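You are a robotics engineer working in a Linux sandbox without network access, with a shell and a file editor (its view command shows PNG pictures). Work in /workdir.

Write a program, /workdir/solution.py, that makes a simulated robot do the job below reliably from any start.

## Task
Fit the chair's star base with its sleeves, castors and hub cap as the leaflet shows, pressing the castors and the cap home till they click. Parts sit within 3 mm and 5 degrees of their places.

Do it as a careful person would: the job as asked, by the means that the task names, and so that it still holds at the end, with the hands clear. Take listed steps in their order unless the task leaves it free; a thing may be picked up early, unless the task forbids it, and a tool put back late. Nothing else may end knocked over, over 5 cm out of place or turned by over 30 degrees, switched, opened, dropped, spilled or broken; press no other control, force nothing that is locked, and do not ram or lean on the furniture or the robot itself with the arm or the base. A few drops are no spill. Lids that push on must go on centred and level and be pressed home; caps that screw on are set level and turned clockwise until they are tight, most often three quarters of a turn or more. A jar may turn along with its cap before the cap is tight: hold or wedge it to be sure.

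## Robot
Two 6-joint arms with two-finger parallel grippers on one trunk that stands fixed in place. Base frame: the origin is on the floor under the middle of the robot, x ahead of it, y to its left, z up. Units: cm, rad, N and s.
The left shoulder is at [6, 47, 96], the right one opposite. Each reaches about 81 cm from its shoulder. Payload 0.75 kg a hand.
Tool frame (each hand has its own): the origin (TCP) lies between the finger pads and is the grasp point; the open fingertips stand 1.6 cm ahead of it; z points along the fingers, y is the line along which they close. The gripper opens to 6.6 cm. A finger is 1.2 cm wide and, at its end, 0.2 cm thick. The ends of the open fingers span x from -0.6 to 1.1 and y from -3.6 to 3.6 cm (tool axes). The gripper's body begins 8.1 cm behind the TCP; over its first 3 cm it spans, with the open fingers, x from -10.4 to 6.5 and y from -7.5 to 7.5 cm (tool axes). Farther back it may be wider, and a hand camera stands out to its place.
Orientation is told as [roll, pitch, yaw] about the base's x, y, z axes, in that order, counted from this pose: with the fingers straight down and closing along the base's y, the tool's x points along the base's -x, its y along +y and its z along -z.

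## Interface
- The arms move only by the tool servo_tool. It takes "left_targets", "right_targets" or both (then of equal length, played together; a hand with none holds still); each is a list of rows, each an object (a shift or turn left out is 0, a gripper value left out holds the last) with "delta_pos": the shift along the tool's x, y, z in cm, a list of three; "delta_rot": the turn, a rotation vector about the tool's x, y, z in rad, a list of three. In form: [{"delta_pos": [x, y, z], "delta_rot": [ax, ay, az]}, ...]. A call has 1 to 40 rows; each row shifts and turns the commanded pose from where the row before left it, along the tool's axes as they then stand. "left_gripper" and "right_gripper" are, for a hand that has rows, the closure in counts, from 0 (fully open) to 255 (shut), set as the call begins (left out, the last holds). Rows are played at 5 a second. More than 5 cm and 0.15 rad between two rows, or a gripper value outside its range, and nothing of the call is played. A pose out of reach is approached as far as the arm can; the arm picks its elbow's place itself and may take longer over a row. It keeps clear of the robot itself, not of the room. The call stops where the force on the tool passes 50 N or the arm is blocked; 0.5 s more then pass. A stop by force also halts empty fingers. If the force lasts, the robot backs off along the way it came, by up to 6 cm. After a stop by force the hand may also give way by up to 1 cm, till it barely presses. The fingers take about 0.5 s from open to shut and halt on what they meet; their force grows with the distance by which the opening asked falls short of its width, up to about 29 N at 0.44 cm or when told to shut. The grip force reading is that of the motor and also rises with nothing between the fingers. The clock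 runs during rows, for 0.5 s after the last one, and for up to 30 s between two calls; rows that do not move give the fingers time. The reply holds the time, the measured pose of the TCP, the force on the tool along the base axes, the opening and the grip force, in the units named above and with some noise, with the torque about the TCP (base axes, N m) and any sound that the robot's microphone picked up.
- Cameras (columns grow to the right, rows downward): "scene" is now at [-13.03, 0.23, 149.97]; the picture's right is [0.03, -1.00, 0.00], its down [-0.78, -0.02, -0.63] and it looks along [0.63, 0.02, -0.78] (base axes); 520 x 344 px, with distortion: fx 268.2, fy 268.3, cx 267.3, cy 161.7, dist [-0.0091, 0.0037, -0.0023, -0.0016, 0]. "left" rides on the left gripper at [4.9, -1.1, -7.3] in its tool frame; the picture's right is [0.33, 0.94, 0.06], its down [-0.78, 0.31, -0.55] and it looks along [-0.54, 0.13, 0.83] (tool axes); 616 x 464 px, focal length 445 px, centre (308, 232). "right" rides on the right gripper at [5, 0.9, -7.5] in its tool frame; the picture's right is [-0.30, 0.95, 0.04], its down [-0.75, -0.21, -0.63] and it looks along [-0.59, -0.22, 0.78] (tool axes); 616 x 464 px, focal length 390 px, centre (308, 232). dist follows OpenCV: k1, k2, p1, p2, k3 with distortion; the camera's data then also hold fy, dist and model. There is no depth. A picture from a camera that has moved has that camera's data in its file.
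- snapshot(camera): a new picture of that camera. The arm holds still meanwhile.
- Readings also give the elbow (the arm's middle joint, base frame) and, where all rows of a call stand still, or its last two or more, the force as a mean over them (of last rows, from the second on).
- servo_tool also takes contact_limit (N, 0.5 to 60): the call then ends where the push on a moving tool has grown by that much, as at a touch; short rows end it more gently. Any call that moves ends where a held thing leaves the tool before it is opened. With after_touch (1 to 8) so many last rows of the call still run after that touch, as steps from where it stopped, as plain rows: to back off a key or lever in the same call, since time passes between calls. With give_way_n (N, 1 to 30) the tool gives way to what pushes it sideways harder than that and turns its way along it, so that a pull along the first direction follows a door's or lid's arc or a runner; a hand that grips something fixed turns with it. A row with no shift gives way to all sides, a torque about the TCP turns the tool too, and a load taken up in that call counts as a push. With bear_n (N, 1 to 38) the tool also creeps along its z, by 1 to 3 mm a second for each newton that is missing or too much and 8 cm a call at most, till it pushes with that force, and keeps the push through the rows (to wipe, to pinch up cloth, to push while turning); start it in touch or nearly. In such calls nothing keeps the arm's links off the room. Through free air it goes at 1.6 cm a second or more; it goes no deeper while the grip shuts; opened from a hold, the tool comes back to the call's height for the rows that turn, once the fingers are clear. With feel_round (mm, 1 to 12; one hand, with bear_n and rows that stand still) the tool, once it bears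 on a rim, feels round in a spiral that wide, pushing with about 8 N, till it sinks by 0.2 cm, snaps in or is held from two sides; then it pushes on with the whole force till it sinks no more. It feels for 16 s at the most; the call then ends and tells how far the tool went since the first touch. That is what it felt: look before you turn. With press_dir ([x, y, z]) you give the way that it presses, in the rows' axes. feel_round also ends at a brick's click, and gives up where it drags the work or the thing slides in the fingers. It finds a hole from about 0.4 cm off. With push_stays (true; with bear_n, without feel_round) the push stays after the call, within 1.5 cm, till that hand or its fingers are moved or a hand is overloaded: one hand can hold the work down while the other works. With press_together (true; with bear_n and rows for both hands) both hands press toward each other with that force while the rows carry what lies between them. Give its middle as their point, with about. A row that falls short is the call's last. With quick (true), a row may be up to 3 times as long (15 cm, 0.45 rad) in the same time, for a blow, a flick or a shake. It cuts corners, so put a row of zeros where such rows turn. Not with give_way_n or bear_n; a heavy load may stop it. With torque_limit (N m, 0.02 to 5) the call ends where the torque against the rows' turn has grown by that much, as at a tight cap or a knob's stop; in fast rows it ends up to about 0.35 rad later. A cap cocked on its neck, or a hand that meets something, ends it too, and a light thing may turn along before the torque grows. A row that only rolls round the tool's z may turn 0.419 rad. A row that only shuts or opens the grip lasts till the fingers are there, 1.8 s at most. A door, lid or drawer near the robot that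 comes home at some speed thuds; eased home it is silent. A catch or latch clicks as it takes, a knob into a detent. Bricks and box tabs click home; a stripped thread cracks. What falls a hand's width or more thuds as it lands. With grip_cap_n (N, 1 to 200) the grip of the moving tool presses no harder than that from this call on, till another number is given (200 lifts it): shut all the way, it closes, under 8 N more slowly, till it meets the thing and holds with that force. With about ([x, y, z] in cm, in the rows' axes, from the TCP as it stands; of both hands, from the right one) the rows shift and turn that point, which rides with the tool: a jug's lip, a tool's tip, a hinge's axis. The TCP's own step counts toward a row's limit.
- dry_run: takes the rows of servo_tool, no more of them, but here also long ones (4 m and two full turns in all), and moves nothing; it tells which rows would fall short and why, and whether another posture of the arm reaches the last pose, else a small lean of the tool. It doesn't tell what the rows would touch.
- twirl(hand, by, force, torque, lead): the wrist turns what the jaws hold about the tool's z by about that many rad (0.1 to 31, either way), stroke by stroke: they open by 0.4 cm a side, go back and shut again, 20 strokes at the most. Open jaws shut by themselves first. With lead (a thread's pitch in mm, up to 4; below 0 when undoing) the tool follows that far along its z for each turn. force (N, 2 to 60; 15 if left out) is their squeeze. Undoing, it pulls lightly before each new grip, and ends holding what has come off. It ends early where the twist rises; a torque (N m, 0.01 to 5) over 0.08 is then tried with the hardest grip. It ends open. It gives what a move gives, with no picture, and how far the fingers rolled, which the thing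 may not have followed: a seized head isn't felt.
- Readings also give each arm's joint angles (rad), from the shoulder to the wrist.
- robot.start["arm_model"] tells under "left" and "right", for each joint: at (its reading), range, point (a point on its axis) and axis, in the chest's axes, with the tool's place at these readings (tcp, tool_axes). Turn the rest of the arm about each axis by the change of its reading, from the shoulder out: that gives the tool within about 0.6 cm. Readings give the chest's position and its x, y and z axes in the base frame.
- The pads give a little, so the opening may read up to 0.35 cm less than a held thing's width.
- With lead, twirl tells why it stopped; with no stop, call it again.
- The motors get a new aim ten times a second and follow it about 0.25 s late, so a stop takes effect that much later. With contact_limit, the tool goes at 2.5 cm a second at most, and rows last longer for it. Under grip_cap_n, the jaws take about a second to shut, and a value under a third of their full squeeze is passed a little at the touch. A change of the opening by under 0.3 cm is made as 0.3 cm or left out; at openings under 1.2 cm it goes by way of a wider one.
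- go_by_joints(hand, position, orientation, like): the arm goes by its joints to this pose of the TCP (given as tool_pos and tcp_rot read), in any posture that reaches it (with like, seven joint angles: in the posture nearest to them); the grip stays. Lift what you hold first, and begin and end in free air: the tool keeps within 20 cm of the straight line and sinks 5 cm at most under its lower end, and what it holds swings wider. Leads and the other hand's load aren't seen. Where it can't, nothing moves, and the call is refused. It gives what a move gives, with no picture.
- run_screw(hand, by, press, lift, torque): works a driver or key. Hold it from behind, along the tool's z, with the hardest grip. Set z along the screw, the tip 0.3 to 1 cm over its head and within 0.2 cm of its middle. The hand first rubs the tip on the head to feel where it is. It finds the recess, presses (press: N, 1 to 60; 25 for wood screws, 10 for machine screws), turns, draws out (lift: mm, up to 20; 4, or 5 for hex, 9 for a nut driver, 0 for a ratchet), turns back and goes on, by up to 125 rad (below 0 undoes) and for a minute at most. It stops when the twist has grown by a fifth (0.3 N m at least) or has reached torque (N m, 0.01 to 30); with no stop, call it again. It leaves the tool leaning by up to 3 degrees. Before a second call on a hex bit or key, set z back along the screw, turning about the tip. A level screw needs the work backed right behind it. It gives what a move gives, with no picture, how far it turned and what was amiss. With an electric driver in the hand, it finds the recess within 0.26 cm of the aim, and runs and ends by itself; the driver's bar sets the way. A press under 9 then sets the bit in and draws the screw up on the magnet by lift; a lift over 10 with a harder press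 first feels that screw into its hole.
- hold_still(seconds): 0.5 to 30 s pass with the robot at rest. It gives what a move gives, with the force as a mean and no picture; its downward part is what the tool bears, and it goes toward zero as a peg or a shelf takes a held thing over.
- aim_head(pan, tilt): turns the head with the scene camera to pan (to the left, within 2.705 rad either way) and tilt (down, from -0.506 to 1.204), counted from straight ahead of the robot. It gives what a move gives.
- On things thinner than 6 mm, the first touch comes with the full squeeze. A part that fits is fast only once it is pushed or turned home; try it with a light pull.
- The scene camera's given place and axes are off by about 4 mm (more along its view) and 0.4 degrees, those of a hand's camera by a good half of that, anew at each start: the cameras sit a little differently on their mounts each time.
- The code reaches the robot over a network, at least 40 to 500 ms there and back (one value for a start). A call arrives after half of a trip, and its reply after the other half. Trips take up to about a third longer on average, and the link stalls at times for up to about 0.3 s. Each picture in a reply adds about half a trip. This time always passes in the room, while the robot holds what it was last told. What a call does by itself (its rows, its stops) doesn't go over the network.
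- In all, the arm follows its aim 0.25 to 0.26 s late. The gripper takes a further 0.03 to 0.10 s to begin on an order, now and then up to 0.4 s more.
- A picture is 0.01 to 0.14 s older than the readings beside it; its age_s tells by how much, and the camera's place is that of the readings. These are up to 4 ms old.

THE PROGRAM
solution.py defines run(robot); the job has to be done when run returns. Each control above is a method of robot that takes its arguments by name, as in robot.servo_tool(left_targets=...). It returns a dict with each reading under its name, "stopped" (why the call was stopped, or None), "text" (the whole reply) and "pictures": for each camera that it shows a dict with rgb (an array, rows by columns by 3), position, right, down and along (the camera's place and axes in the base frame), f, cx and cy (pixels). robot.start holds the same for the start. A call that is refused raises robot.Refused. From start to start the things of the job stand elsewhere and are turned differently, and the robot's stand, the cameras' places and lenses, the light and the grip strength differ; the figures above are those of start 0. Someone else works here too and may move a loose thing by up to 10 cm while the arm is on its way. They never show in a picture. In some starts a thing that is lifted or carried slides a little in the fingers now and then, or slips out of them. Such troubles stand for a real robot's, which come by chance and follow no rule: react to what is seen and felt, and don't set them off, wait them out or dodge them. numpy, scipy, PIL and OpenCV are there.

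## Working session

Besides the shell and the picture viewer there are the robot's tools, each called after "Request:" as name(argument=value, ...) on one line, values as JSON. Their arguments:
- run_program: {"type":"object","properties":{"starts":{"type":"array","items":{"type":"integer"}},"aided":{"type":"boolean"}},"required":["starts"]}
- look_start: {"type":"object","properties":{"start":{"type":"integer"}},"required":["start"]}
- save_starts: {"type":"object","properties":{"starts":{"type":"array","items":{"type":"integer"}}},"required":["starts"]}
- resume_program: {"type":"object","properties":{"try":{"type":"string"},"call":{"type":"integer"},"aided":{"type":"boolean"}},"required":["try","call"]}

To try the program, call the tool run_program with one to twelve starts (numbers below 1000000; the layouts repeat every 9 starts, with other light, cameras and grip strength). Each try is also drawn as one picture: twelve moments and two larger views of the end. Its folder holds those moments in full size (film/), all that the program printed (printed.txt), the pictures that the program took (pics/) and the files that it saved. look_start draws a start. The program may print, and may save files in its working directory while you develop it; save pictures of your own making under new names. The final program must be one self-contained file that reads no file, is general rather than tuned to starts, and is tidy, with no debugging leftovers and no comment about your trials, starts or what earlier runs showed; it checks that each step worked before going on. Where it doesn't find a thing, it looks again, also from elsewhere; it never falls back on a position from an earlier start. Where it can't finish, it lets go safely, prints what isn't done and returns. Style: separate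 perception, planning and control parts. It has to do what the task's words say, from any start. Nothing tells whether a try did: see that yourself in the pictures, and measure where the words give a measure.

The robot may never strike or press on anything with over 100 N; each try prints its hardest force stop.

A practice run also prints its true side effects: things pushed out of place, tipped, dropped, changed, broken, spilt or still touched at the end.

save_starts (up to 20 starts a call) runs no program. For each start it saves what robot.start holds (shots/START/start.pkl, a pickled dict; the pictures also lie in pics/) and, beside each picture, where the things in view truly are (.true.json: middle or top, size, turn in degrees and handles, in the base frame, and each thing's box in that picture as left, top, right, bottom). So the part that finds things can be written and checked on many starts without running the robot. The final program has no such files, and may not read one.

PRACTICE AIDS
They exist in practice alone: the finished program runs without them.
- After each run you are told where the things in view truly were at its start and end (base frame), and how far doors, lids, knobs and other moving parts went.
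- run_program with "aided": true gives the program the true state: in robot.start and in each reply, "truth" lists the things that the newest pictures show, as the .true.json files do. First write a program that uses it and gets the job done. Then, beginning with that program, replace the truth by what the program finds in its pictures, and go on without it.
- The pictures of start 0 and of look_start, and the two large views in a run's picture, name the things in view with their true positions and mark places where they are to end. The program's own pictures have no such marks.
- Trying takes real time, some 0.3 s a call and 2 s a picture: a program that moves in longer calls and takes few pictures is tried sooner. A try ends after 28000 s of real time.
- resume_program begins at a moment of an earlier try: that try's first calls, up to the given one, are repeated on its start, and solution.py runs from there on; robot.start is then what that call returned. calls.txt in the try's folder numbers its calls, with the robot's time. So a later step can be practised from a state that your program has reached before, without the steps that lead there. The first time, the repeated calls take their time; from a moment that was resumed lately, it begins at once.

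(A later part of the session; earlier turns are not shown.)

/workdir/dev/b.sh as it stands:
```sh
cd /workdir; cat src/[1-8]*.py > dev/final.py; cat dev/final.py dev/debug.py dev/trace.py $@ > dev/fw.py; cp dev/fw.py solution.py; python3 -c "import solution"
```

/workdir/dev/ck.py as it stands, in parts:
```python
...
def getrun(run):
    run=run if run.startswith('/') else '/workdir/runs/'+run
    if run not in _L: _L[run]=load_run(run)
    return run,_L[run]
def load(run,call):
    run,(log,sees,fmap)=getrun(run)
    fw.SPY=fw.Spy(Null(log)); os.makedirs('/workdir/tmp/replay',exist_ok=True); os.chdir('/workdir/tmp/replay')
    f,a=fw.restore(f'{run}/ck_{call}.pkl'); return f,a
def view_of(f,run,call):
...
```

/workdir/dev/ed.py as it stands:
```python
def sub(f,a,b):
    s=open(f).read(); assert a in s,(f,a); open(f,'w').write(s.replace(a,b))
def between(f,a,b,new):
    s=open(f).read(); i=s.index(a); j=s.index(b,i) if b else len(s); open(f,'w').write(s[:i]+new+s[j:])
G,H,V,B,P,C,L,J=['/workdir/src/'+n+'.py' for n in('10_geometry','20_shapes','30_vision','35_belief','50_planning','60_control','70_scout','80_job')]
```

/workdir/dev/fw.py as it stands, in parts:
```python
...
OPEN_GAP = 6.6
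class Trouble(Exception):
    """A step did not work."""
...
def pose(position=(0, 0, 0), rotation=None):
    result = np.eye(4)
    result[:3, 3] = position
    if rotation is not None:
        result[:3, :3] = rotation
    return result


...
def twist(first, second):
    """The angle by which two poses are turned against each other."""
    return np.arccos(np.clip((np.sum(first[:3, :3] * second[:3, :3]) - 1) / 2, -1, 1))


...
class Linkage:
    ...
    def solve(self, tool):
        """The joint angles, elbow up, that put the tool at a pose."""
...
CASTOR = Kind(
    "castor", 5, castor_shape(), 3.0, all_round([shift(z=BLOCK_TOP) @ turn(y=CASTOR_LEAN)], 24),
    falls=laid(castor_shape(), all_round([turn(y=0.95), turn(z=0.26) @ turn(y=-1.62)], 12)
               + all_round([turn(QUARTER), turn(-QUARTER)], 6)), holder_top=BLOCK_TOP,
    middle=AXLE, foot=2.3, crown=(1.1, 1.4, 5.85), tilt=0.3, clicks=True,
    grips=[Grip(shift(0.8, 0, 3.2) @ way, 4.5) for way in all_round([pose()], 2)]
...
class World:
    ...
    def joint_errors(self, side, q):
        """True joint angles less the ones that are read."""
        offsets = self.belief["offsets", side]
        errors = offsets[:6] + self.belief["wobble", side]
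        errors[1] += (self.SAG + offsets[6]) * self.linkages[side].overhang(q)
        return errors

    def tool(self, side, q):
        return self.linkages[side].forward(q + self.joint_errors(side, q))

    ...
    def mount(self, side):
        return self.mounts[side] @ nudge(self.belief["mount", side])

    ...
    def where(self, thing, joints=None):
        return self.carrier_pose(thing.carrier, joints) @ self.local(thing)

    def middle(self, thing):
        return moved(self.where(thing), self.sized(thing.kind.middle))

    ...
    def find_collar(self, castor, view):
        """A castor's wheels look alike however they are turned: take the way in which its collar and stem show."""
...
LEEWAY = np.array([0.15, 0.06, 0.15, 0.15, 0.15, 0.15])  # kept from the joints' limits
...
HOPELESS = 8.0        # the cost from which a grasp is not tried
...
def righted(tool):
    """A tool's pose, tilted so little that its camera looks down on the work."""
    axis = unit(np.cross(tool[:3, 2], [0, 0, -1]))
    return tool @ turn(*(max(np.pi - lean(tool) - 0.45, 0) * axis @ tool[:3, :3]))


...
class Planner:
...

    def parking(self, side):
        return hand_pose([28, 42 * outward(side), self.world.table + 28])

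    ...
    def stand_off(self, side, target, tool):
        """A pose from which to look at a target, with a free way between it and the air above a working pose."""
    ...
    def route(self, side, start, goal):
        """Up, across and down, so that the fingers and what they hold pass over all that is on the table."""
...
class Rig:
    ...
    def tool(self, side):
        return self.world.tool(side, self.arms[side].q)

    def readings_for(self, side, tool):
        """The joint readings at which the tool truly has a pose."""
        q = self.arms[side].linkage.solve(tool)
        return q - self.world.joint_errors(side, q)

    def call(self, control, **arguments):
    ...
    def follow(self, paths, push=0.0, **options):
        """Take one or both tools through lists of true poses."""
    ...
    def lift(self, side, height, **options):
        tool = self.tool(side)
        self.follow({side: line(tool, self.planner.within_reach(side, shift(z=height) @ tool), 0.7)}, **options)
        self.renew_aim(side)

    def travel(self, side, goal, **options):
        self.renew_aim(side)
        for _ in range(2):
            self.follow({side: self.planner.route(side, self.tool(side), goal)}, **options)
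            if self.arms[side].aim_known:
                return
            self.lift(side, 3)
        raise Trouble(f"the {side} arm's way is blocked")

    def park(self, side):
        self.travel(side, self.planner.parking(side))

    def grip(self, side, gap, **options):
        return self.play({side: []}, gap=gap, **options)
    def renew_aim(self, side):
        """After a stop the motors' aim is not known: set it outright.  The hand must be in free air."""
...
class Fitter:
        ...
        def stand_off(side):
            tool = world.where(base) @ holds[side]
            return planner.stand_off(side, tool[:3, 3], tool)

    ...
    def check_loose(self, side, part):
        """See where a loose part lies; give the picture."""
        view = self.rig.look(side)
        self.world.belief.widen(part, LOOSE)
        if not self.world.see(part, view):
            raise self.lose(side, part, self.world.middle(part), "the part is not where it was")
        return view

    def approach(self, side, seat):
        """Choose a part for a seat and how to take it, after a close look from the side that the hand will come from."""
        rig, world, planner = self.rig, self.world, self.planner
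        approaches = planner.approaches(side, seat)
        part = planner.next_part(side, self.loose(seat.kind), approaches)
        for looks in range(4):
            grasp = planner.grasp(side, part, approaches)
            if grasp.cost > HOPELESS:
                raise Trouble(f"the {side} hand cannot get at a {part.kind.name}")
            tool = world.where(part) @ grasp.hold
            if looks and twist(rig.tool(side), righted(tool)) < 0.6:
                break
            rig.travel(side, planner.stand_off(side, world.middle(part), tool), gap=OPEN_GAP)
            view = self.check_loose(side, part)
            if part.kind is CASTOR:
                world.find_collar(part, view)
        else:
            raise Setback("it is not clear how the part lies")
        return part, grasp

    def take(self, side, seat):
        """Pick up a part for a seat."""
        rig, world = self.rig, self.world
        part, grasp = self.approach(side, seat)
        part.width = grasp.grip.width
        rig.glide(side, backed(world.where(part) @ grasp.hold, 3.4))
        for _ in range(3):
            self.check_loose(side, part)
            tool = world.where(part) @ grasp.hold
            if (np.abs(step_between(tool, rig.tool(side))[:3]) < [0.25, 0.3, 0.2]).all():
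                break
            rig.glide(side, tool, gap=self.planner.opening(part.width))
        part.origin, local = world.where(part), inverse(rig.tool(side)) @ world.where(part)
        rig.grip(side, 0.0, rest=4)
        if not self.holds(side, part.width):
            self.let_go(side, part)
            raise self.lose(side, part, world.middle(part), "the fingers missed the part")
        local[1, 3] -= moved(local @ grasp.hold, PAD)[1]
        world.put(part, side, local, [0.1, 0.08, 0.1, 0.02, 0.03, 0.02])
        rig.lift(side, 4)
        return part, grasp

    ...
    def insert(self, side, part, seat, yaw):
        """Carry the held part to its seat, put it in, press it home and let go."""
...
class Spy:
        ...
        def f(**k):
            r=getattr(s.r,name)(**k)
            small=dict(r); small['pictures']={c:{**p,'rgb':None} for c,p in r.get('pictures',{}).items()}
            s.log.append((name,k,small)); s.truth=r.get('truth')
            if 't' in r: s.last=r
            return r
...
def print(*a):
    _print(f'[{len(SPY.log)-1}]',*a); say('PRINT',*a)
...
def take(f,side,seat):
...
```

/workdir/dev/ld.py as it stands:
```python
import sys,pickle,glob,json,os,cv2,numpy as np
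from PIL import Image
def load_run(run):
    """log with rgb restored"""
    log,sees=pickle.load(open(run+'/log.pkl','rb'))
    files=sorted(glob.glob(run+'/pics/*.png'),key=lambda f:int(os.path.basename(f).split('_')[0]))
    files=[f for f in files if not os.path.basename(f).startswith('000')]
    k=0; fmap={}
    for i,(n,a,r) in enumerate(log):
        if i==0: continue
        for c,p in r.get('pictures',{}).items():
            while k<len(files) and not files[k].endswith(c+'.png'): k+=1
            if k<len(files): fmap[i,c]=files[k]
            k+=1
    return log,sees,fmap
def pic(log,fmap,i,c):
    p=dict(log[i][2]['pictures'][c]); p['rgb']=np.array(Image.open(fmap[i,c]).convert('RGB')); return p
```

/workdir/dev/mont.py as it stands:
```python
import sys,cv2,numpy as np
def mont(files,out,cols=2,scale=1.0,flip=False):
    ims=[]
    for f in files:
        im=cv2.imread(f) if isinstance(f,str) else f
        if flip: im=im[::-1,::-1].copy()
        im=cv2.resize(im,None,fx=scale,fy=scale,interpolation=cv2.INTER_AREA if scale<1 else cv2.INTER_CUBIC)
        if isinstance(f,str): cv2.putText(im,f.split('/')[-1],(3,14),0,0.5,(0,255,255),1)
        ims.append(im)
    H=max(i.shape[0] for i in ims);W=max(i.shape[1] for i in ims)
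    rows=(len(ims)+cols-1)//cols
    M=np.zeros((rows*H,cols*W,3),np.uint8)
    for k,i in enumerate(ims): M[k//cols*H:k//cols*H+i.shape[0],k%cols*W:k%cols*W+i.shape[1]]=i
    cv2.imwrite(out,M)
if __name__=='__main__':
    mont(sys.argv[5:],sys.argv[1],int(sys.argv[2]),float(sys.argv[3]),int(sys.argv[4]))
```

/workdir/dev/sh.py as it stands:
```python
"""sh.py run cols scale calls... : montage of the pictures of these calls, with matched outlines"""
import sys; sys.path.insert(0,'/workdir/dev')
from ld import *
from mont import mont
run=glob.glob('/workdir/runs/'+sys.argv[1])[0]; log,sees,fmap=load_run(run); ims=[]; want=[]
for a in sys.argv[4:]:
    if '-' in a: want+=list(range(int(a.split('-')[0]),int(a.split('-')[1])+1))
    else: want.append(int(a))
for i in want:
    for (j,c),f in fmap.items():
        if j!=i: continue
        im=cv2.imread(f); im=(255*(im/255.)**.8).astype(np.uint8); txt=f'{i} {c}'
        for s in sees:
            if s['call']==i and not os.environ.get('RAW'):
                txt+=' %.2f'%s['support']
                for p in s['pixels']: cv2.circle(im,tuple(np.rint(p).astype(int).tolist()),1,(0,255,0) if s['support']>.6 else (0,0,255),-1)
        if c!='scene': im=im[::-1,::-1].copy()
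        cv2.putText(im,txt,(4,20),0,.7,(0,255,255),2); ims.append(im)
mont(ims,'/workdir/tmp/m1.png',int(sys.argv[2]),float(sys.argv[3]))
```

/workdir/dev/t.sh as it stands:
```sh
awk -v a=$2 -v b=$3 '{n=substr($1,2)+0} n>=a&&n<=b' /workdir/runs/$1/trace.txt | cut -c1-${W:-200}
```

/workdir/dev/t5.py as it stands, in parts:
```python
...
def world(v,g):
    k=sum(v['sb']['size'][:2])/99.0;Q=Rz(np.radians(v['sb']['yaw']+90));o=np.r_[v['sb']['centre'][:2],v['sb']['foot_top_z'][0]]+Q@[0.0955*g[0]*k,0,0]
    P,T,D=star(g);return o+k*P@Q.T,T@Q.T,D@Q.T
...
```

View /workdir/tmp/m1.png

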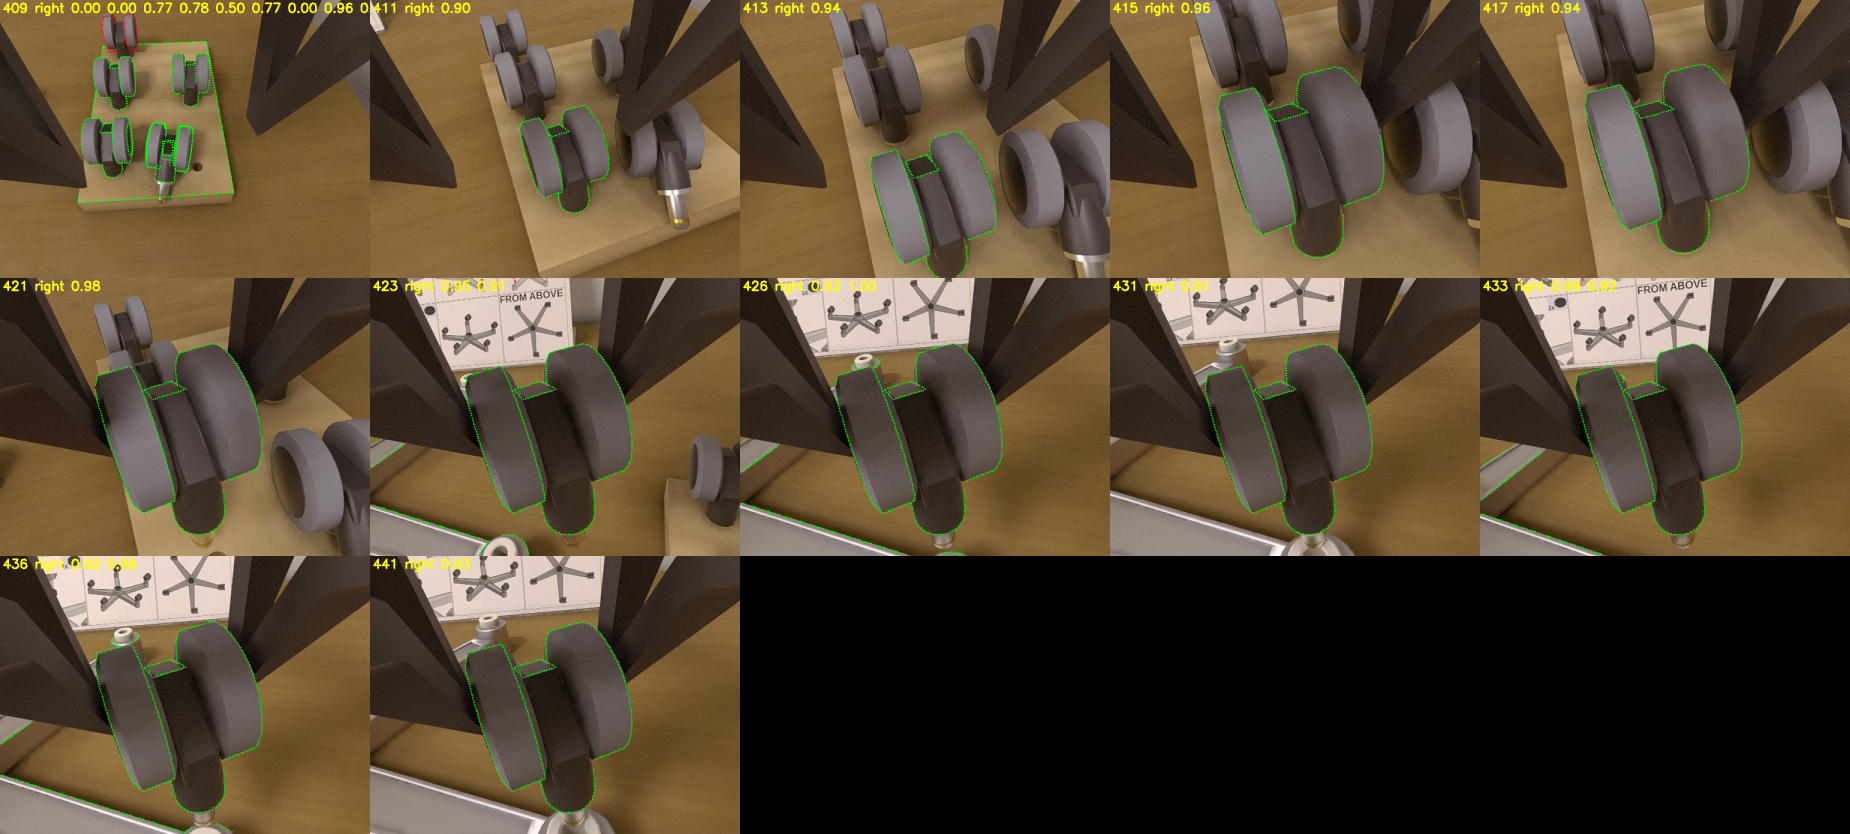

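```bash
cd /workdir && (bash dev/t.sh 023_start7 421 441; echo; bash dev/t.sh 023_start0 616 632) | sed 's/ [0-9]*s\]/]/; s/  */ /g; s/ gap.*//; s/ right//' | cut -c1-170; for d in runs/018* runs/02*; do echo -n "$(basename $d): "; grep HEIGHT $d/trace.txt | grep castor | awk '{printf "%s ", $4}'; echo; done
```

```text
[421] see castor hand ok 0.98 301 step [-0.12 -0.15 -0.01] [-1.1 1. 1. ] at [ 44.59 -28.38 80.75] yaw -1.8 local [ 3.15 -0.19 3.91] up [-20.08 1.75]
[422] 13 to [ 56.3 -20.1 91.3] err [0.32 0.17 0.65] rot 1.8 F [1. 0. 1.]
[423] see base table ok 0.95 148 step [-0.05 0.04 -0.05] [-0. 0. 0.] at [58.81 9.23 73.72] yaw -22.0 
[423] see castor hand ok 0.91 301 step [-0.01 -0. 0. ] [-0. -0.1 -0.1] at [ 55.47 -20.73 87.23] yaw 33.2 local [ 3.16 -0.19 3.9 ] up [-19.93 1.78]
[424] 5 to [ 58.5 -13.8 89.4] err [0.5 0.09 0.79] rot 1.7 F [-9. -5. -2.]
[425] 4 to [ 58.5 -13.8 87.7] err [0.49 0.19 0.47] rot 1.4 F [2. 1. 1.]
[426] see castor hand ok 0.93 301 step [ 0. 0. -0.] [ 0. -0. -0.] at [ 57.77 -14.44 83.39] yaw 33.3 local [ 3.16 -0.19 3.9 ] up [-19.92 1.76]
[426] see base table ok 1.0 180 step [-0. 0.01 -0. ] [ 0. -0.1 0. ] at [58.79 9.23 73.72] yaw -22.0 
[427] 6 to [ 58.5 -13.8 86.5] err [0.46 0.15 0.25] rot 1.4 F [ 1. -0. 1.]
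[428] 2 to [ 58.5 -13.8 86.5] err [0.42 0.11 0.21] rot 1.2 F [ 4. 3. -1.]
[429] 2 to [ 58.5 -13.8 86.5] err [0.29 0.09 0.18] rot 0.9 F [ 4. 3. -2.]
[430] 8 to [ 58.5 -13.8 84.9] err [0.61 0.2 0.81] rot 1.7 F [2. 1. 5.]
[431] see castor hand ok 0.91 301 step [ 0. 0. -0.01] [ 0. -0. -0.1] at [ 57.92 -14.42 80.94] yaw 33.3 local [ 3.15 -0.18 3.91] up [-19.92 1.72]
[431] HEIGHT 2.08 castor of leg 5 tip [0.86 0.28]
[432] 6 to [ 58.5 -13.8 89.4] err [0.41 0.07 1.07] rot 1.7 F [-0. -0. -4.]
[433] see base table ok 0.99 171 step [ 0.03 -0.01 0. ] [ 0. -0. 0.] at [58.8 9.21 73.72] yaw -21.9 
[433] see castor hand ok 0.92 301 step [-0.01 0. 0. ] [0. 0. 0.] at [ 57.7 -14.53 85.72] yaw 33.5 local [ 3.16 -0.18 3.9 ] up [-19.94 1.69]
[434] 1 to [ 58.5 -13.8 89.4] err [ 0.26 0. -0.02] rot 0.6 F [-6. -4. -1.]
[435] 3 to [ 58.5 -13.8 87.7] err [0.3 0.08 0.12] rot 1.1 F [2. 2. 1.]
[436] see castor hand ok 0.92 301 step [-0. 0. 0.] [ 0. 0. -0.] at [ 57.58 -14.58 83.08] yaw 33.5 local [ 3.16 -0.18 3.9 ] up [-19.98 1.69]
[436] see base table ok 0.99 190 step [-0.01 0.06 -0.02] [ 0. -0. -0.] at [58.81 9.26 73.72] yaw -22.0 
[437] 5 to [ 58.5 -13.7 86.5] err [0.43 0.04 0.25] rot 1.2 F [2. 1. 1.]
[438] 2 to [ 58.5 -13.7 86.5] err [ 0.22 -0.08 0.12] rot 0.5 F [-1. -1. -1.]
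[439] 1 to [ 58.5 -13.7 86.5] err [ 0.15 -0.03 0.11] rot 0.3 F [ 3. 2. -0.]
[440] 7 to [ 58.5 -13.7 84.9] err [0.49 0.13 0.82] rot 1.4 F [0. 0. 8.]
[441] see castor hand ok 0.93 301 step [ 0. 0. -0.01] [ 0.1 0.1 -0. ] at [ 57.74 -14.5 80.94] yaw 33.4 local [ 3.16 -0.18 3.9 ] up [-20.08 1.63]
[441] HEIGHT 2.08 castor of leg 5 tip [0.66 0.17]

[616] 12 to [ 53.2 -18.7 90.7] err [-0.16 -0.03 -0.26] rot 0.2 F [2. 1. 1.]
[617] see base table ok 0.96 198 step [-0. -0.05 0.06] [-0.1 -0. -0.1] at [58.99 9.74 74.07] yaw 119.4 
[617] see castor hand ok 0.68 301 step [-0.05 -0.03 0.03] [-0.3 0.1 0.5] at [ 52.35 -19.35 86. ] yaw 31.8 local [ 2.09 -0.16 3.95] up [-16.71 0.99]
[618] 5 to [ 56.9 -13.5 89.4] err [-0.1 -0.05 -0.28] rot 0.3 F [-8. -6. -2.]
[619] 3 to [ 56.9 -13.5 87.7] err [-0.09 -0.07 -0.49] rot 0.4 F [3. 1. 1.]
[620] see castor hand ok 0.66 300 step [ 0.03 0.02 -0.02] [ 0.2 0. -0.2] at [ 56.14 -14.12 82.79] yaw 31.5 local [ 2.07 -0.14 3.97] up [-16.72 0.84]
[620] see base table ok 0.9 209 step [ 0.03 -0.07 0.01] [-0.1 -0.1 -0.1] at [58.99 9.75 74.07] yaw 119.4 
[621] 3 to [ 56.9 -13.5 86.5] err [-0.03 -0.07 -0.25] rot 0.4 F [1. 1. 1.]
[622] 6 to [ 56.9 -13.5 84.9] err [0.26 0.15 0.72] rot 0.9 F [ 5. 3. 14.]
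[623] see castor hand ok 0.68 290 step [-0.13 0.04 0.05] [ 0.5 2.2 -0.1] at [ 56.46 -13.9 81.23] yaw 31.5 local [ 2.18 -0.1 3.88] up [-18.87 0.33]
[623] HEIGHT 2.02 castor of leg 3 tip [0.16 0.13]
[624] 6 to [ 56.9 -13.5 89.4] err [-0.07 -0.14 -0.12] rot 0.4 F [ 6. 4. -3.]
[625] see base table ok 0.96 153 step [ 0.03 -0.01 -0.03] [0. 0. 0.] at [58.99 9.79 74.07] yaw 119.4 
[625] see castor hand ok 0.63 295 step [ 0.01 0.01 -0.01] [ 0.2 0. -0.2] at [ 56.15 -14.19 84.88] yaw 31.4 local [ 2.17 -0.09 3.89] up [-18.9 0.16]
[626] 1 to [ 56.9 -13.5 89.4] err [-0.01 -0.05 -0.05] rot 0.1 F [ 6. 4. -2.]
[627] 3 to [ 56.9 -13.5 87.7] err [-0.15 -0.11 -0.18] rot 0.2 F [2. 1. 1.]
[628] see castor hand ok 0.65 300 step [-0.02 -0. 0. ] [-0. 0.2 0.1] at [ 56.12 -14.15 83.12] yaw 31.3 local [ 2.19 -0.09 3.89] up [-19.08 0.19]
[628] see base table ok 0.91 195 step [-0.01 -0.04 0.01] [-0. -0. -0.] at [59. 9.79 74.07] yaw 119.4 
[629] 3 to [ 56.9 -13.5 86.5] err [-0.16 -0.14 -0.36] rot 0.5 F [0. 0. 1.]
[630] 2 to [ 56.9 -13.5 86.5] err [ 0.04 -0.05 -0.08] rot 0.2 F [-5. -4. -3.]
[631] 7 to [ 56.9 -13.5 84.9] err [0.22 0.07 0.76] rot 1.1 F [ 1. -0. 11.]
[632] see castor hand ok 0.64 305 step [-0. -0. 0.] [-0. -0.1 0. ] at [ 56.53 -13.89 81.27] yaw 31.7 local [ 2.19 -0.09 3.88] up [-18.99 0.21]
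[632] HEIGHT 2.06 castor of leg 3 tip [0.33 0.14]
018_start102: 1.05 0.88 1.03 0.94 1.13 
018_start105: 
018_start108: 1.55 0.98 0.95 1.01 0.87 
018_start109: 1.04 1.08 1.06 1.02 1.01 
018_start110: 0.98 0.93 0.86 0.94 0.93 
018_start111: 0.82 0.85 1.06 1.01 0.85 
018_start112: 1.09 0.98 0.98 1.00 0.97 
018_start113: 1.05 1.12 1.17 1.11 1.19 
018_start114: 1.15 1.09 1.34 1.20 1.23 
018_start115: 0.83 0.99 1.23 0.89 1.02 
018_start116: 1.00 1.03 1.06 1.01 1.05 
018_start117: 0.62 1.03 1.06 1.11 
020_start118: 
020_start119: 1.34 1.09 1.26 1.39 1.19 
020_start120: 1.04 2.03 1.11 1.05 2.05 1.18 1.22 
020_start121: 1.24 1.13 1.28 1.18 1.32 
020_start122: 
020_start123: 1.41 1.53 1.16 1.38 1.53 
020_start28: 1.45 1.29 1.32 2.19 1.29 1.27 
020_start9: 1.31 1.31 1.39 1.24 1.22 
021_start105: 1.30 1.46 1.28 
021_start118: 1.37 1.23 1.25 1.25 1.34 
021_start122: 1.23 1.22 1.27 1.34 1.05 
022_start1: 1.04 1.31 1.40 1.39 1.31 1.21 1.30 1.22 
022_start3: 1.04 1.21 2.16 1.15 1.31 1.14 
023_start0: 1.08 1.22 2.02 2.06 2.07 1.17 
023_start2: 1.25 1.36 1.25 1.28 
023_start4: 1.23 1.17 1.20 1.22 1.24 
023_start7: 2.08 2.08 2.11 1.39 
```

```bash
cd /workdir && bash dev/t.sh 023_start7 330 421 | grep -E ' right [0-9]+ to|!!' | sed 's/ [0-9]*s\]/]/; s/  */ /g; s/ right//' | cut -c1-130 | tail -32; python3 dev/sh.py 023_start0 4 0.75 606-623
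```

```text
[331] 8 to [ 58.8 -34.1 97.1] err [0.15 0.1 1.34] rot 2.7 F [-10. -3. -3.] gap 6.58
[339] 16 to [ 22. -49. 97.1] err [ 0.18 0.29 -1.03] rot 3.1 F [ 4. -0. 1.] gap 6.58
[341] 8 to [ 40. -48.9 97.1] err [-0.16 0.36 -0.05] rot 3.0 F [-5. -0. -2.] gap 6.58
[343] 9 to [ 58. -48.9 97.1] err [-0.07 0.16 1.21] rot 2.7 F [-9. 0. -3.] gap 6.58
[351] 17 to [ 29.1 -16. 97.1] err [ 0.38 -0.05 -0.02] rot 2.9 F [-3. -5. -2.] gap 6.58
[353] 8 to [ 44.5 -14.5 97.1] err [0.13 0.1 1.12] rot 3.2 F [-6. -5. -3.] gap 6.58
[355] 5 to [ 52.3 -18.5 97.1] err [0.12 0.18 1.37] rot 3.1 F [-9. -6. -4.] gap 6.58
[363] 13 to [ 23.1 -23.5 97.1] err [ 0.17 -0.06 -0.6 ] rot 2.5 F [3. 4. 1.] gap 6.58
[365] 9 to [ 42.3 -21.4 97.1] err [0.06 0.01 0.71] rot 2.9 F [-5. -3. -2.] gap 6.58
[367] 7 to [ 55. -23.4 97.1] err [0.15 0.08 1.46] rot 2.9 F [-9. -5. -3.] gap 6.58
[375] 13 to [ 27.7 -36.4 97.1] err [-0.01 0.08 -0.48] rot 3.3 F [ 4. 2. -0.] gap 6.58
[377] 8 to [ 45.7 -36.4 97.1] err [-0.02 0.23 0.55] rot 3.0 F [-6. -1. -2.] gap 6.58
[379] 7 to [ 59.5 -37.2 97.1] err [0.09 0.05 1.54] rot 2.9 F [-11. -2. -3.] gap 6.58
[387] 19 to [21.8 -4.3 97.1] err [ 0.41 -0.06 0.02] rot 2.9 F [-2. -6. -2.] gap 6.58
[389] 8 to [38.7 -3.6 97.1] err [0.37 0.01 1.02] rot 3.1 F [-6. -8. -4.] gap 6.58
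[391] 6 to [ 46.5 -10.8 97.1] err [0.2 0.11 1.25] rot 2.7 F [-4. -3. -1.] gap 6.58
[394] 13 to [ 40.3 -36.1 86.8] err [0.57 0.27 0.09] rot 2.6 F [1. 1. 2.] gap 6.58
[396] 8 to [ 44.4 -38.2 84.4] err [0.71 0.4 0.31] rot 2.9 F [-5. -1. -0.] gap 6.58
[398] 6 to [ 44.8 -38.3 80.9] err [0.85 0.35 0.22] rot 2.6 F [-4. -1. 1.] gap 6.58
[400] 2 to [ 44.8 -38.2 80.9] err [0.89 0.29 0.25] rot 2.6 F [-3. -1. 1.] gap 6.58
[402] 2 to [ 44.8 -38.3 80.9] err [0.9 0.44 0.27] rot 2.9 F [-1. 0. 1.] gap 6.58
[404] 6 to [ 45.7 -37.9 85.2] err [0.52 0.25 0.3 ] rot 2.7 F [-1. -0. -5.] gap 4.6
[407] 5 to [ 46.3 -37.5 88.7] err [0.4 0.18 0.33] rot 2.5 F [-1. -0. -3.] gap 6.6
[408] 8 to [ 34. -35.3 97.1] err [ 0.17 0.18 -0.3 ] rot 2.7 F [ 1. 0. -3.] gap 6.6
[410] 8 to [ 40.7 -26.8 86.8] err [0.52 0.23 0.17] rot 2.4 F [1. 1. 3.] gap 6.6
[412] 8 to [ 45. -28.8 84.4] err [0.76 0.38 0.4 ] rot 2.6 F [-5. -2. -0.] gap 6.6
[414] 6 to [ 45.4 -28.9 80.9] err [0.86 0.37 0.25] rot 2.4 F [0. 0. 2.] gap 6.6
[416] 2 to [ 45.3 -28.9 80.9] err [0.74 0.32 0.24] rot 2.2 F [-2. -0. 2.] gap 6.58
[418] 2 to [ 45.4 -28.8 80.9] err [0.68 0.24 0.22] rot 2.0 F [-3. -1. 2.] gap 6.58
[420] 6 to [ 46. -28.7 85.2] err [0.5 0.27 0.19] rot 2.1 F [-1. -0. -5.] gap 4.5
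```

View /workdir/tmp/m1.png

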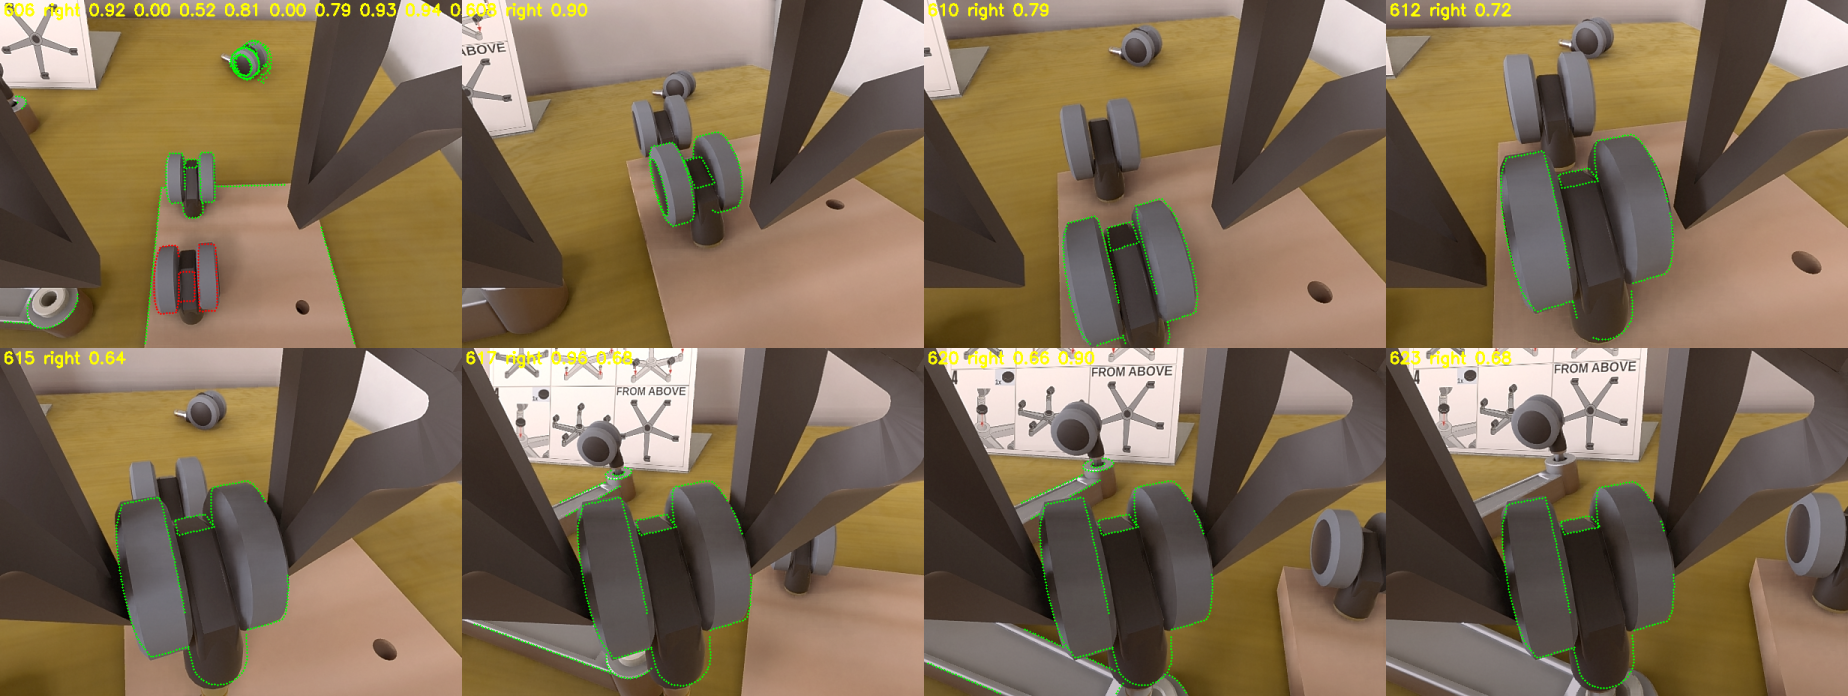

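```bash
cd /workdir && grep -E ' right [0-9]+ to' runs/023_start7/trace.txt | sed 's/ [0-9]*s\]/]/; s/  */ /g' | awk '{for(i=1;i<=NF;i++) if($i=="rot") r=$(i+1); if (r>1.8 && c++<3) print p "\n" $0; p=$0}' | cut -c1-140; for d in runs/018* runs/02*; do echo -n "$(basename $d): "; grep -E ' (right|left) [0-9]+ to' $d/trace.txt | grep -v push | awk '{for(i=1;i<=NF;i++) if($i=="rot") r=$(i+1); if (r>1.8 && $NF>6) {n++; if(n<4) printf "%s:%s ",$1,r}} END{print n}'; done | grep '\['
```

```text
[30] right 8 to [ 45.9 -25.9 97.2] err [-0.11 -0.07 0.22] rot 0.3 F [-6. -3. -2.] gap 6.6
[34] right 7 to [ 43.2 -29. 111.2] err [ 0.28 0.43 -1.1 ] rot 1.9 F [-9. -3. -5.] gap 6.6
[35] right 5 to [ 42.2 -29.2 113.1] err [ 1.16 0.45 -2.62] rot 0.4 F [5. 2. 0.] gap 6.6
[37] right 3 to [ 43.2 -29. 111.2] err [ 0.2 0.3 -0.71] rot 2.2 F [4. 2. 1.] gap 6.6
[37] right 3 to [ 43.2 -29. 111.2] err [ 0.2 0.3 -0.71] rot 2.2 F [4. 2. 1.] gap 6.6
[41] right 10 to [ 28. -42. 101.6] err [ 0.32 0.26 -0.92] rot 2.8 F [4. 1. 2.] gap 6.6
018_start111: [289:3.9 [293:3.8 [297:3.4 4
018_start117: [205:17.7 [209:16.7 [213:17.1 4
023_start7: [34:1.9 [37:2.2 [41:2.8 59
```

```bash
cd /workdir && W=330 bash dev/t.sh 023_start7 31 41 | grep -v see | sed 's/ [0-9]*s\]/]/; s/  */ /g'; cat > tmp/a6.py <<'E'
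import sys; sys.path.insert(0,'/workdir/dev')
from ld import *
log,sees,fmap=load_run('/workdir/runs/023_start7')
for i in (30,34,35,36,37,41):
    n,a,r=log[i]; print(i,n,r['right_joint angles'],r['right_tool_pos'],r['right_tcp_rot'],[l for l in r['text'].split('\n') if 'allow' in l][-1:], a if n!='servo_tool' else '')
E
python3 tmp/a6.py | cut -c1-420; W=200 bash dev/t.sh 018_start117 199 207 | grep -v see | sed 's/ [0-9]*s\]/]/; s/  */ /g'
```

```text
[32] left 7 to [ 47.5 42.2 109.3] err [-0.03 -0.03 0.22] rot 0.5 F [-9. 1. -5.] gap 6.6
[34] !! servo_tool right hand out of reach, approached as far as the arm can: row 6 (row 6: joint 5 at its end (1 is at the shoulder); short by 1.3 cm and 0.035 rad)
[34] right 7 to [ 43.2 -29. 111.2] err [ 0.28 0.43 -1.1 ] rot 1.9 F [-9. -3. -5.] gap 6.6
[35] !! servo_tool right hand out of reach, approached as far as the arm can: row 2 (row 2: joint 5 at its end (1 is at the shoulder); short by 1.1 cm and 0.0 rad)
[35] right 5 to [ 42.2 -29.2 113.1] err [ 1.16 0.45 -2.62] rot 0.4 F [5. 2. 0.] gap 6.6
[37] right 3 to [ 43.2 -29. 111.2] err [ 0.2 0.3 -0.71] rot 2.2 F [4. 2. 1.] gap 6.6
[40] left 10 to [ 28. 42. 101.6] err [0.06 0.13 0.16] rot 0.3 F [ 4. -1. 2.] gap 6.6
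[41] right 10 to [ 28. -42. 101.6] err [ 0.32 0.26 -0.92] rot 2.8 F [4. 1. 2.] gap 6.6
[41] WORKING [57.99 8.26 0. ] -168.54084409738354 hub [61.99 11.26 73.6 ] size 0.9968776669539444 [('base', [62.0, 11.3, 73.6]), ('sleeve', [44.7, 43.8, 77.4]), ('sleeve', [56.1, 44.2, 77.5]), ('sleeve', [49.8, 44.4, 77.4]), ('sleeve', [64.1, 45.0, 77.6]), ('sleeve', [69.1, 45.3, 77.5]), ('cap', [68.3, 52.3, 74.9]), ('ca
[41] GRASP sleeve [44.75 43.83 77.39] up [-0. 0. 1.] cost 0.01 hold tilt 6 hand lean 6 facing 1 width 2.3 seat yaw -15
[41] GRASP sleeve [44.75 43.83 77.39] up [-0. 0. 1.] cost 0.01 hold tilt 6 hand lean 6 facing 1 width 2.3 seat yaw -15
30 servo_tool [0.483, 0.335, 0.0, 1.4, 0.0, 1.445, 0.108] [45.25, -26.4, 97.53] [-0.006, 0.036, 0.375] ["right joints allow a turn about the tool's z of: [2.967, -3.142]"] 
34 servo_tool [0.433, 0.449, 0.0, 0.817, 0.047, 2.182, 0.159] [42.89, -29.08, 110.43] [-0.003, 0.308, 0.295] ["right joints allow a turn about the tool's z of: [2.793, -3.142]"] 
35 servo_tool [0.431, 0.445, 0.0, 0.81, 0.047, 2.189, 0.162] [42.78, -29.22, 110.81] [-0.003, 0.304, 0.29] ["right joints allow a turn about the tool's z of: [2.793, -3.142]"] 
36 go_by_joints [0.431, 0.443, 0.0, 0.81, 0.047, 2.187, 0.162] [42.81, -29.2, 110.81] [-0.003, 0.302, 0.29] [] {'hand': 'right', 'position': [42.489168700046, -29.35384037500813, 112.01328805893226], 'like': [0.4311541774301456, 0.4436672699676879, 0.0, 0.8108894268059016, 0.048018316592270016, 2.1880517053768105, 0.1625525045623455], 'orientation': [0.0017937857824044112, 0.27148112010835823, 0.29136449622202454]}
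37 servo_tool [0.431, 0.445, 0.0, 0.81, 0.047, 2.187, 0.162] [42.81, -29.2, 110.81] [-0.003, 0.302, 0.29] ["right joints allow a turn about the tool's z of: [2.793, -3.142]"] 
41 servo_tool [0.222, -0.443, 0.0, 2.175, 0.007, 1.403, 0.218] [27.69, -41.94, 100.86] [0.009, -0.005, 0.002] ["right joints allow a turn about the tool's z of: [2.793, -3.142]"] 
[199] left 6 to [36.3 4.2 84. ] err [ 0.07 -0.08 -0.02] rot 0.3 F [-0. -0. -3.] gap 4.29
[200] left 4 to [30.4 8.3 85.6] err [ 0.15 -0.25 0.04] rot 0.3 F [ 3. -4. -1.] gap 6.59
[201] HOME sleeve of leg 4 [-0.03 0.01 -0.02] lean 0.8
[202] left 16 to [ 28. 42. 102.1] err [-0. 0. 0.13] rot 0.3 F [ 1. -1. -3.] gap 6.59
[202] GRASP castor of leg 5 [ 48.07 -34.47 80.36] tilt 17 yaw 2 seat yaw 33
[203] right 9 to [ 40.2 -32.9 88.4] err [ 0.16 -0.02 0.14] rot 0.4 F [ 1. -0. 2.] gap 6.59
[205] !! servo_tool right hand out of reach, approached as far as the arm can: row 25 (row 25: joint 6 at its end (1 is at the shoulder); short by 0.2 cm and 0.07 rad)
[205] right 27 to [ 47.4 -34.5 84.8] err [-0.44 -0.06 0.41] rot 17.7 F [-7. -2. 0.] gap 6.59
[207] right 3 to [ 47. -34.6 87.2] err [-0.12 -0.01 0.08] rot 0.6 F [-0. -0. -3.] gap 6.59
```

```bash
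cd /workdir && cat > tmp/e.py <<'E'
import sys; sys.path.insert(0,'/workdir/dev')
from ed import *
sub(C,'''        """The joint readings at which the tool truly has a pose."""
        q = self.arms[side].linkage.solve(tool)
        return q - self.world.joint_errors(side, q)
''','''        """The joint readings at which the tool truly has a pose, as far as the joints' limits allow."""
        linkage = self.arms[side].linkage
        q, (lowest, highest) = linkage.solve(tool), linkage.limits.T
        return np.clip(q - self.world.joint_errors(side, q), lowest + LEEWAY / 2, highest - LEEWAY / 2)
''')
between(C,'    def travel(self','    def park','''    def travel(self, side, goal, **options):
        """Go to a pose in free air.  A wide miss means that the motors' aim is not what it is taken for."""
        arm = self.arms[side]
        self.renew_aim(side)
        for _ in range(2):
            self.follow({side: self.planner.route(side, self.tool(side), goal)}, **options)
            if arm.aim_known:
                arm.aim_known = np.abs(self.readings_for(side, goal) - arm.q).max() < 0.03
                return
            self.lift(side, 3)
        raise Trouble(f"the {side} arm's way is blocked")

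''')
between(J,'        for looks in range(4):','    def take(self','''        grasp = self.choose_grasp(side, part, approaches)
        for _ in range(3):
            rig.travel(side, planner.stand_off(side, world.middle(part), world.where(part) @ grasp.hold), gap=OPEN_GAP)
            view = self.check_loose(side, part)
            if part.kind is CASTOR:
                world.find_collar(part, view)
            grasp = self.choose_grasp(side, part, approaches)
            if twist(rig.tool(side), righted(world.where(part) @ grasp.hold)) < 0.6:
                break
        return part, grasp

    def choose_grasp(self, side, part, approaches):
        grasp = self.planner.grasp(side, part, approaches)
        if grasp.cost > HOPELESS:
            raise Trouble(f"the {side} hand cannot get at a {part.kind.name}")
        return grasp

''')
E
python3 tmp/e.py; bash dev/b.sh; cat > dev/mkbench.py <<'E'
import sys; sys.path.insert(0,'/workdir/dev')
from ck import *
out=[]
for run in sorted(glob.glob('/workdir/runs/02[0-3]*')):
    r,(log,sees,fmap)=getrun(run); cks=sorted(int(f.split('_')[-1][:-4]) for f in glob.glob(r+'/ck_*')); f,a=load(run,cks[-1]); done=set()
    for arm in f.rig.arms.values(): arm.gap=6.6
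    for s in sees:
        c=s['call']
        if s.get('kind')!='castor' or s['count']<250 or c in done or s['support']<0.42: continue
        done.add(c); v=view_of(f,run,c); cam=v.camera; p=pic(log,fmap,c,cam); p['rgb']=[x for (j,k),x in fmap.items() if j==c][0]
        out.append(dict(run=os.path.basename(run),call=c,pic=p,cam=cam,gap=v.gaps[cam],mount=f.world.mount(cam),size=f.world.size,frame=s['frame'],doubt=s['doubt'],carrier=s['carrier'],support=s['support'],step=s['step']))
pickle.dump(out,open('/workdir/tmp/bench.pkl','wb'))
for k in ('table','hand','base'):
    x=np.array([o['support'] for o in out if o['carrier']==k]); fw._print(k,len(x),np.percentile(x,[1,5,10,25,50,75]))
for run in sorted({o['run'] for o in out}): fw._print(run,np.percentile([o['support'] for o in out if o['run']==run and o['carrier']=='hand'],[0,25,50,75,100]))
E
python3 dev/mkbench.py
```

```text
table 332 [0.49 0.64 0.75 0.85 0.91 0.94]
hand 316 [0.63 0.66 0.71 0.81 0.88 0.91]
base 58 [0.49 0.71 0.86 0.91 0.94 0.95]
020_start119 [0.81 0.89 0.9  0.91 0.94]
020_start120 [0.68 0.74 0.82 0.91 0.95]
020_start121 [0.68 0.8  0.83 0.89 0.94]
020_start123 [0.82 0.85 0.87 0.91 0.92]
020_start28 [0.77 0.8  0.83 0.88 0.92]
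020_start9 [0.86 0.89 0.9  0.92 0.95]
021_start105 [0.79 0.83 0.87 0.89 0.92]
021_start118 [0.52 0.71 0.78 0.8  0.85]
021_start122 [0.63 0.68 0.72 0.81 0.88]
022_start1 [0.79 0.88 0.9  0.93 0.98]
022_start3 [0.78 0.89 0.91 0.94 0.97]
023_start0 [0.63 0.66 0.79 0.87 0.93]
023_start2 [0.82 0.87 0.89 0.91 0.95]
023_start4 [0.84 0.94 0.95 0.96 0.99]
023_start7 [0.6  0.78 0.92 0.93 0.98]
```

```bash
cd /workdir && wc -l src/*.py && ls dev tmp | head -100 && ls runs | tail -20
```

```text
  173 src/10_geometry.py
  199 src/20_shapes.py
  219 src/30_vision.py
  271 src/35_belief.py
  280 src/50_planning.py
  180 src/60_control.py
  115 src/70_scout.py
  293 src/80_job.py
 1730 total
dev:
b.sh
base0.py
ck.py
crop.py
debug.py
drops.py
e1.py
e2.py
e3.py
e4.py
ed.py
final.py
fit1.py
fit1b.py
fit1c.py
flip.py
fr.py
fr2.py
fr3.py
fw.py
fw017.py
g.sh
kin0.py
ld.py
mkbench.py
mont.py
replay.py
res.py
sab.py
sh.py
t.sh
t1.py
t2.py
t3.py
t4.py
t5.py
t6.py
t7.py
t8.py
t8b.py
t8c.py
tfall.py
trace.py
treach.py
vis0.py
x0.py
x1.py
x2.py
xb.sh
xp.py

tmp:
a.png
a.py
a1.py
a2.py
a3.py
a4.py
a5.py
a6.py
b.png
bench.pkl
c.png
castor_frames.pkl
drop.py
e.py
f1.txt
f2.txt
f3.txt
f4.txt
fit_cap.png
fit_castor.png
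fit_sleeve.png
m0.png
m1.png
m2.png
m3.png
o0
o1
o1.txt
o2.txt
oA
oB
r.py
replay
replay.txt
replay017_start100
replay017_start103
replay017_start104
replay017_start99
s.py
src_v020
views.pkl
019_start6
019_start7
019_start8
020_start118
020_start119
020_start120
020_start121
020_start122
020_start123
020_start28
020_start9
021_start105
021_start118
021_start122
022_start1
022_start3
023_start0
023_start2
023_start4
023_start7
```

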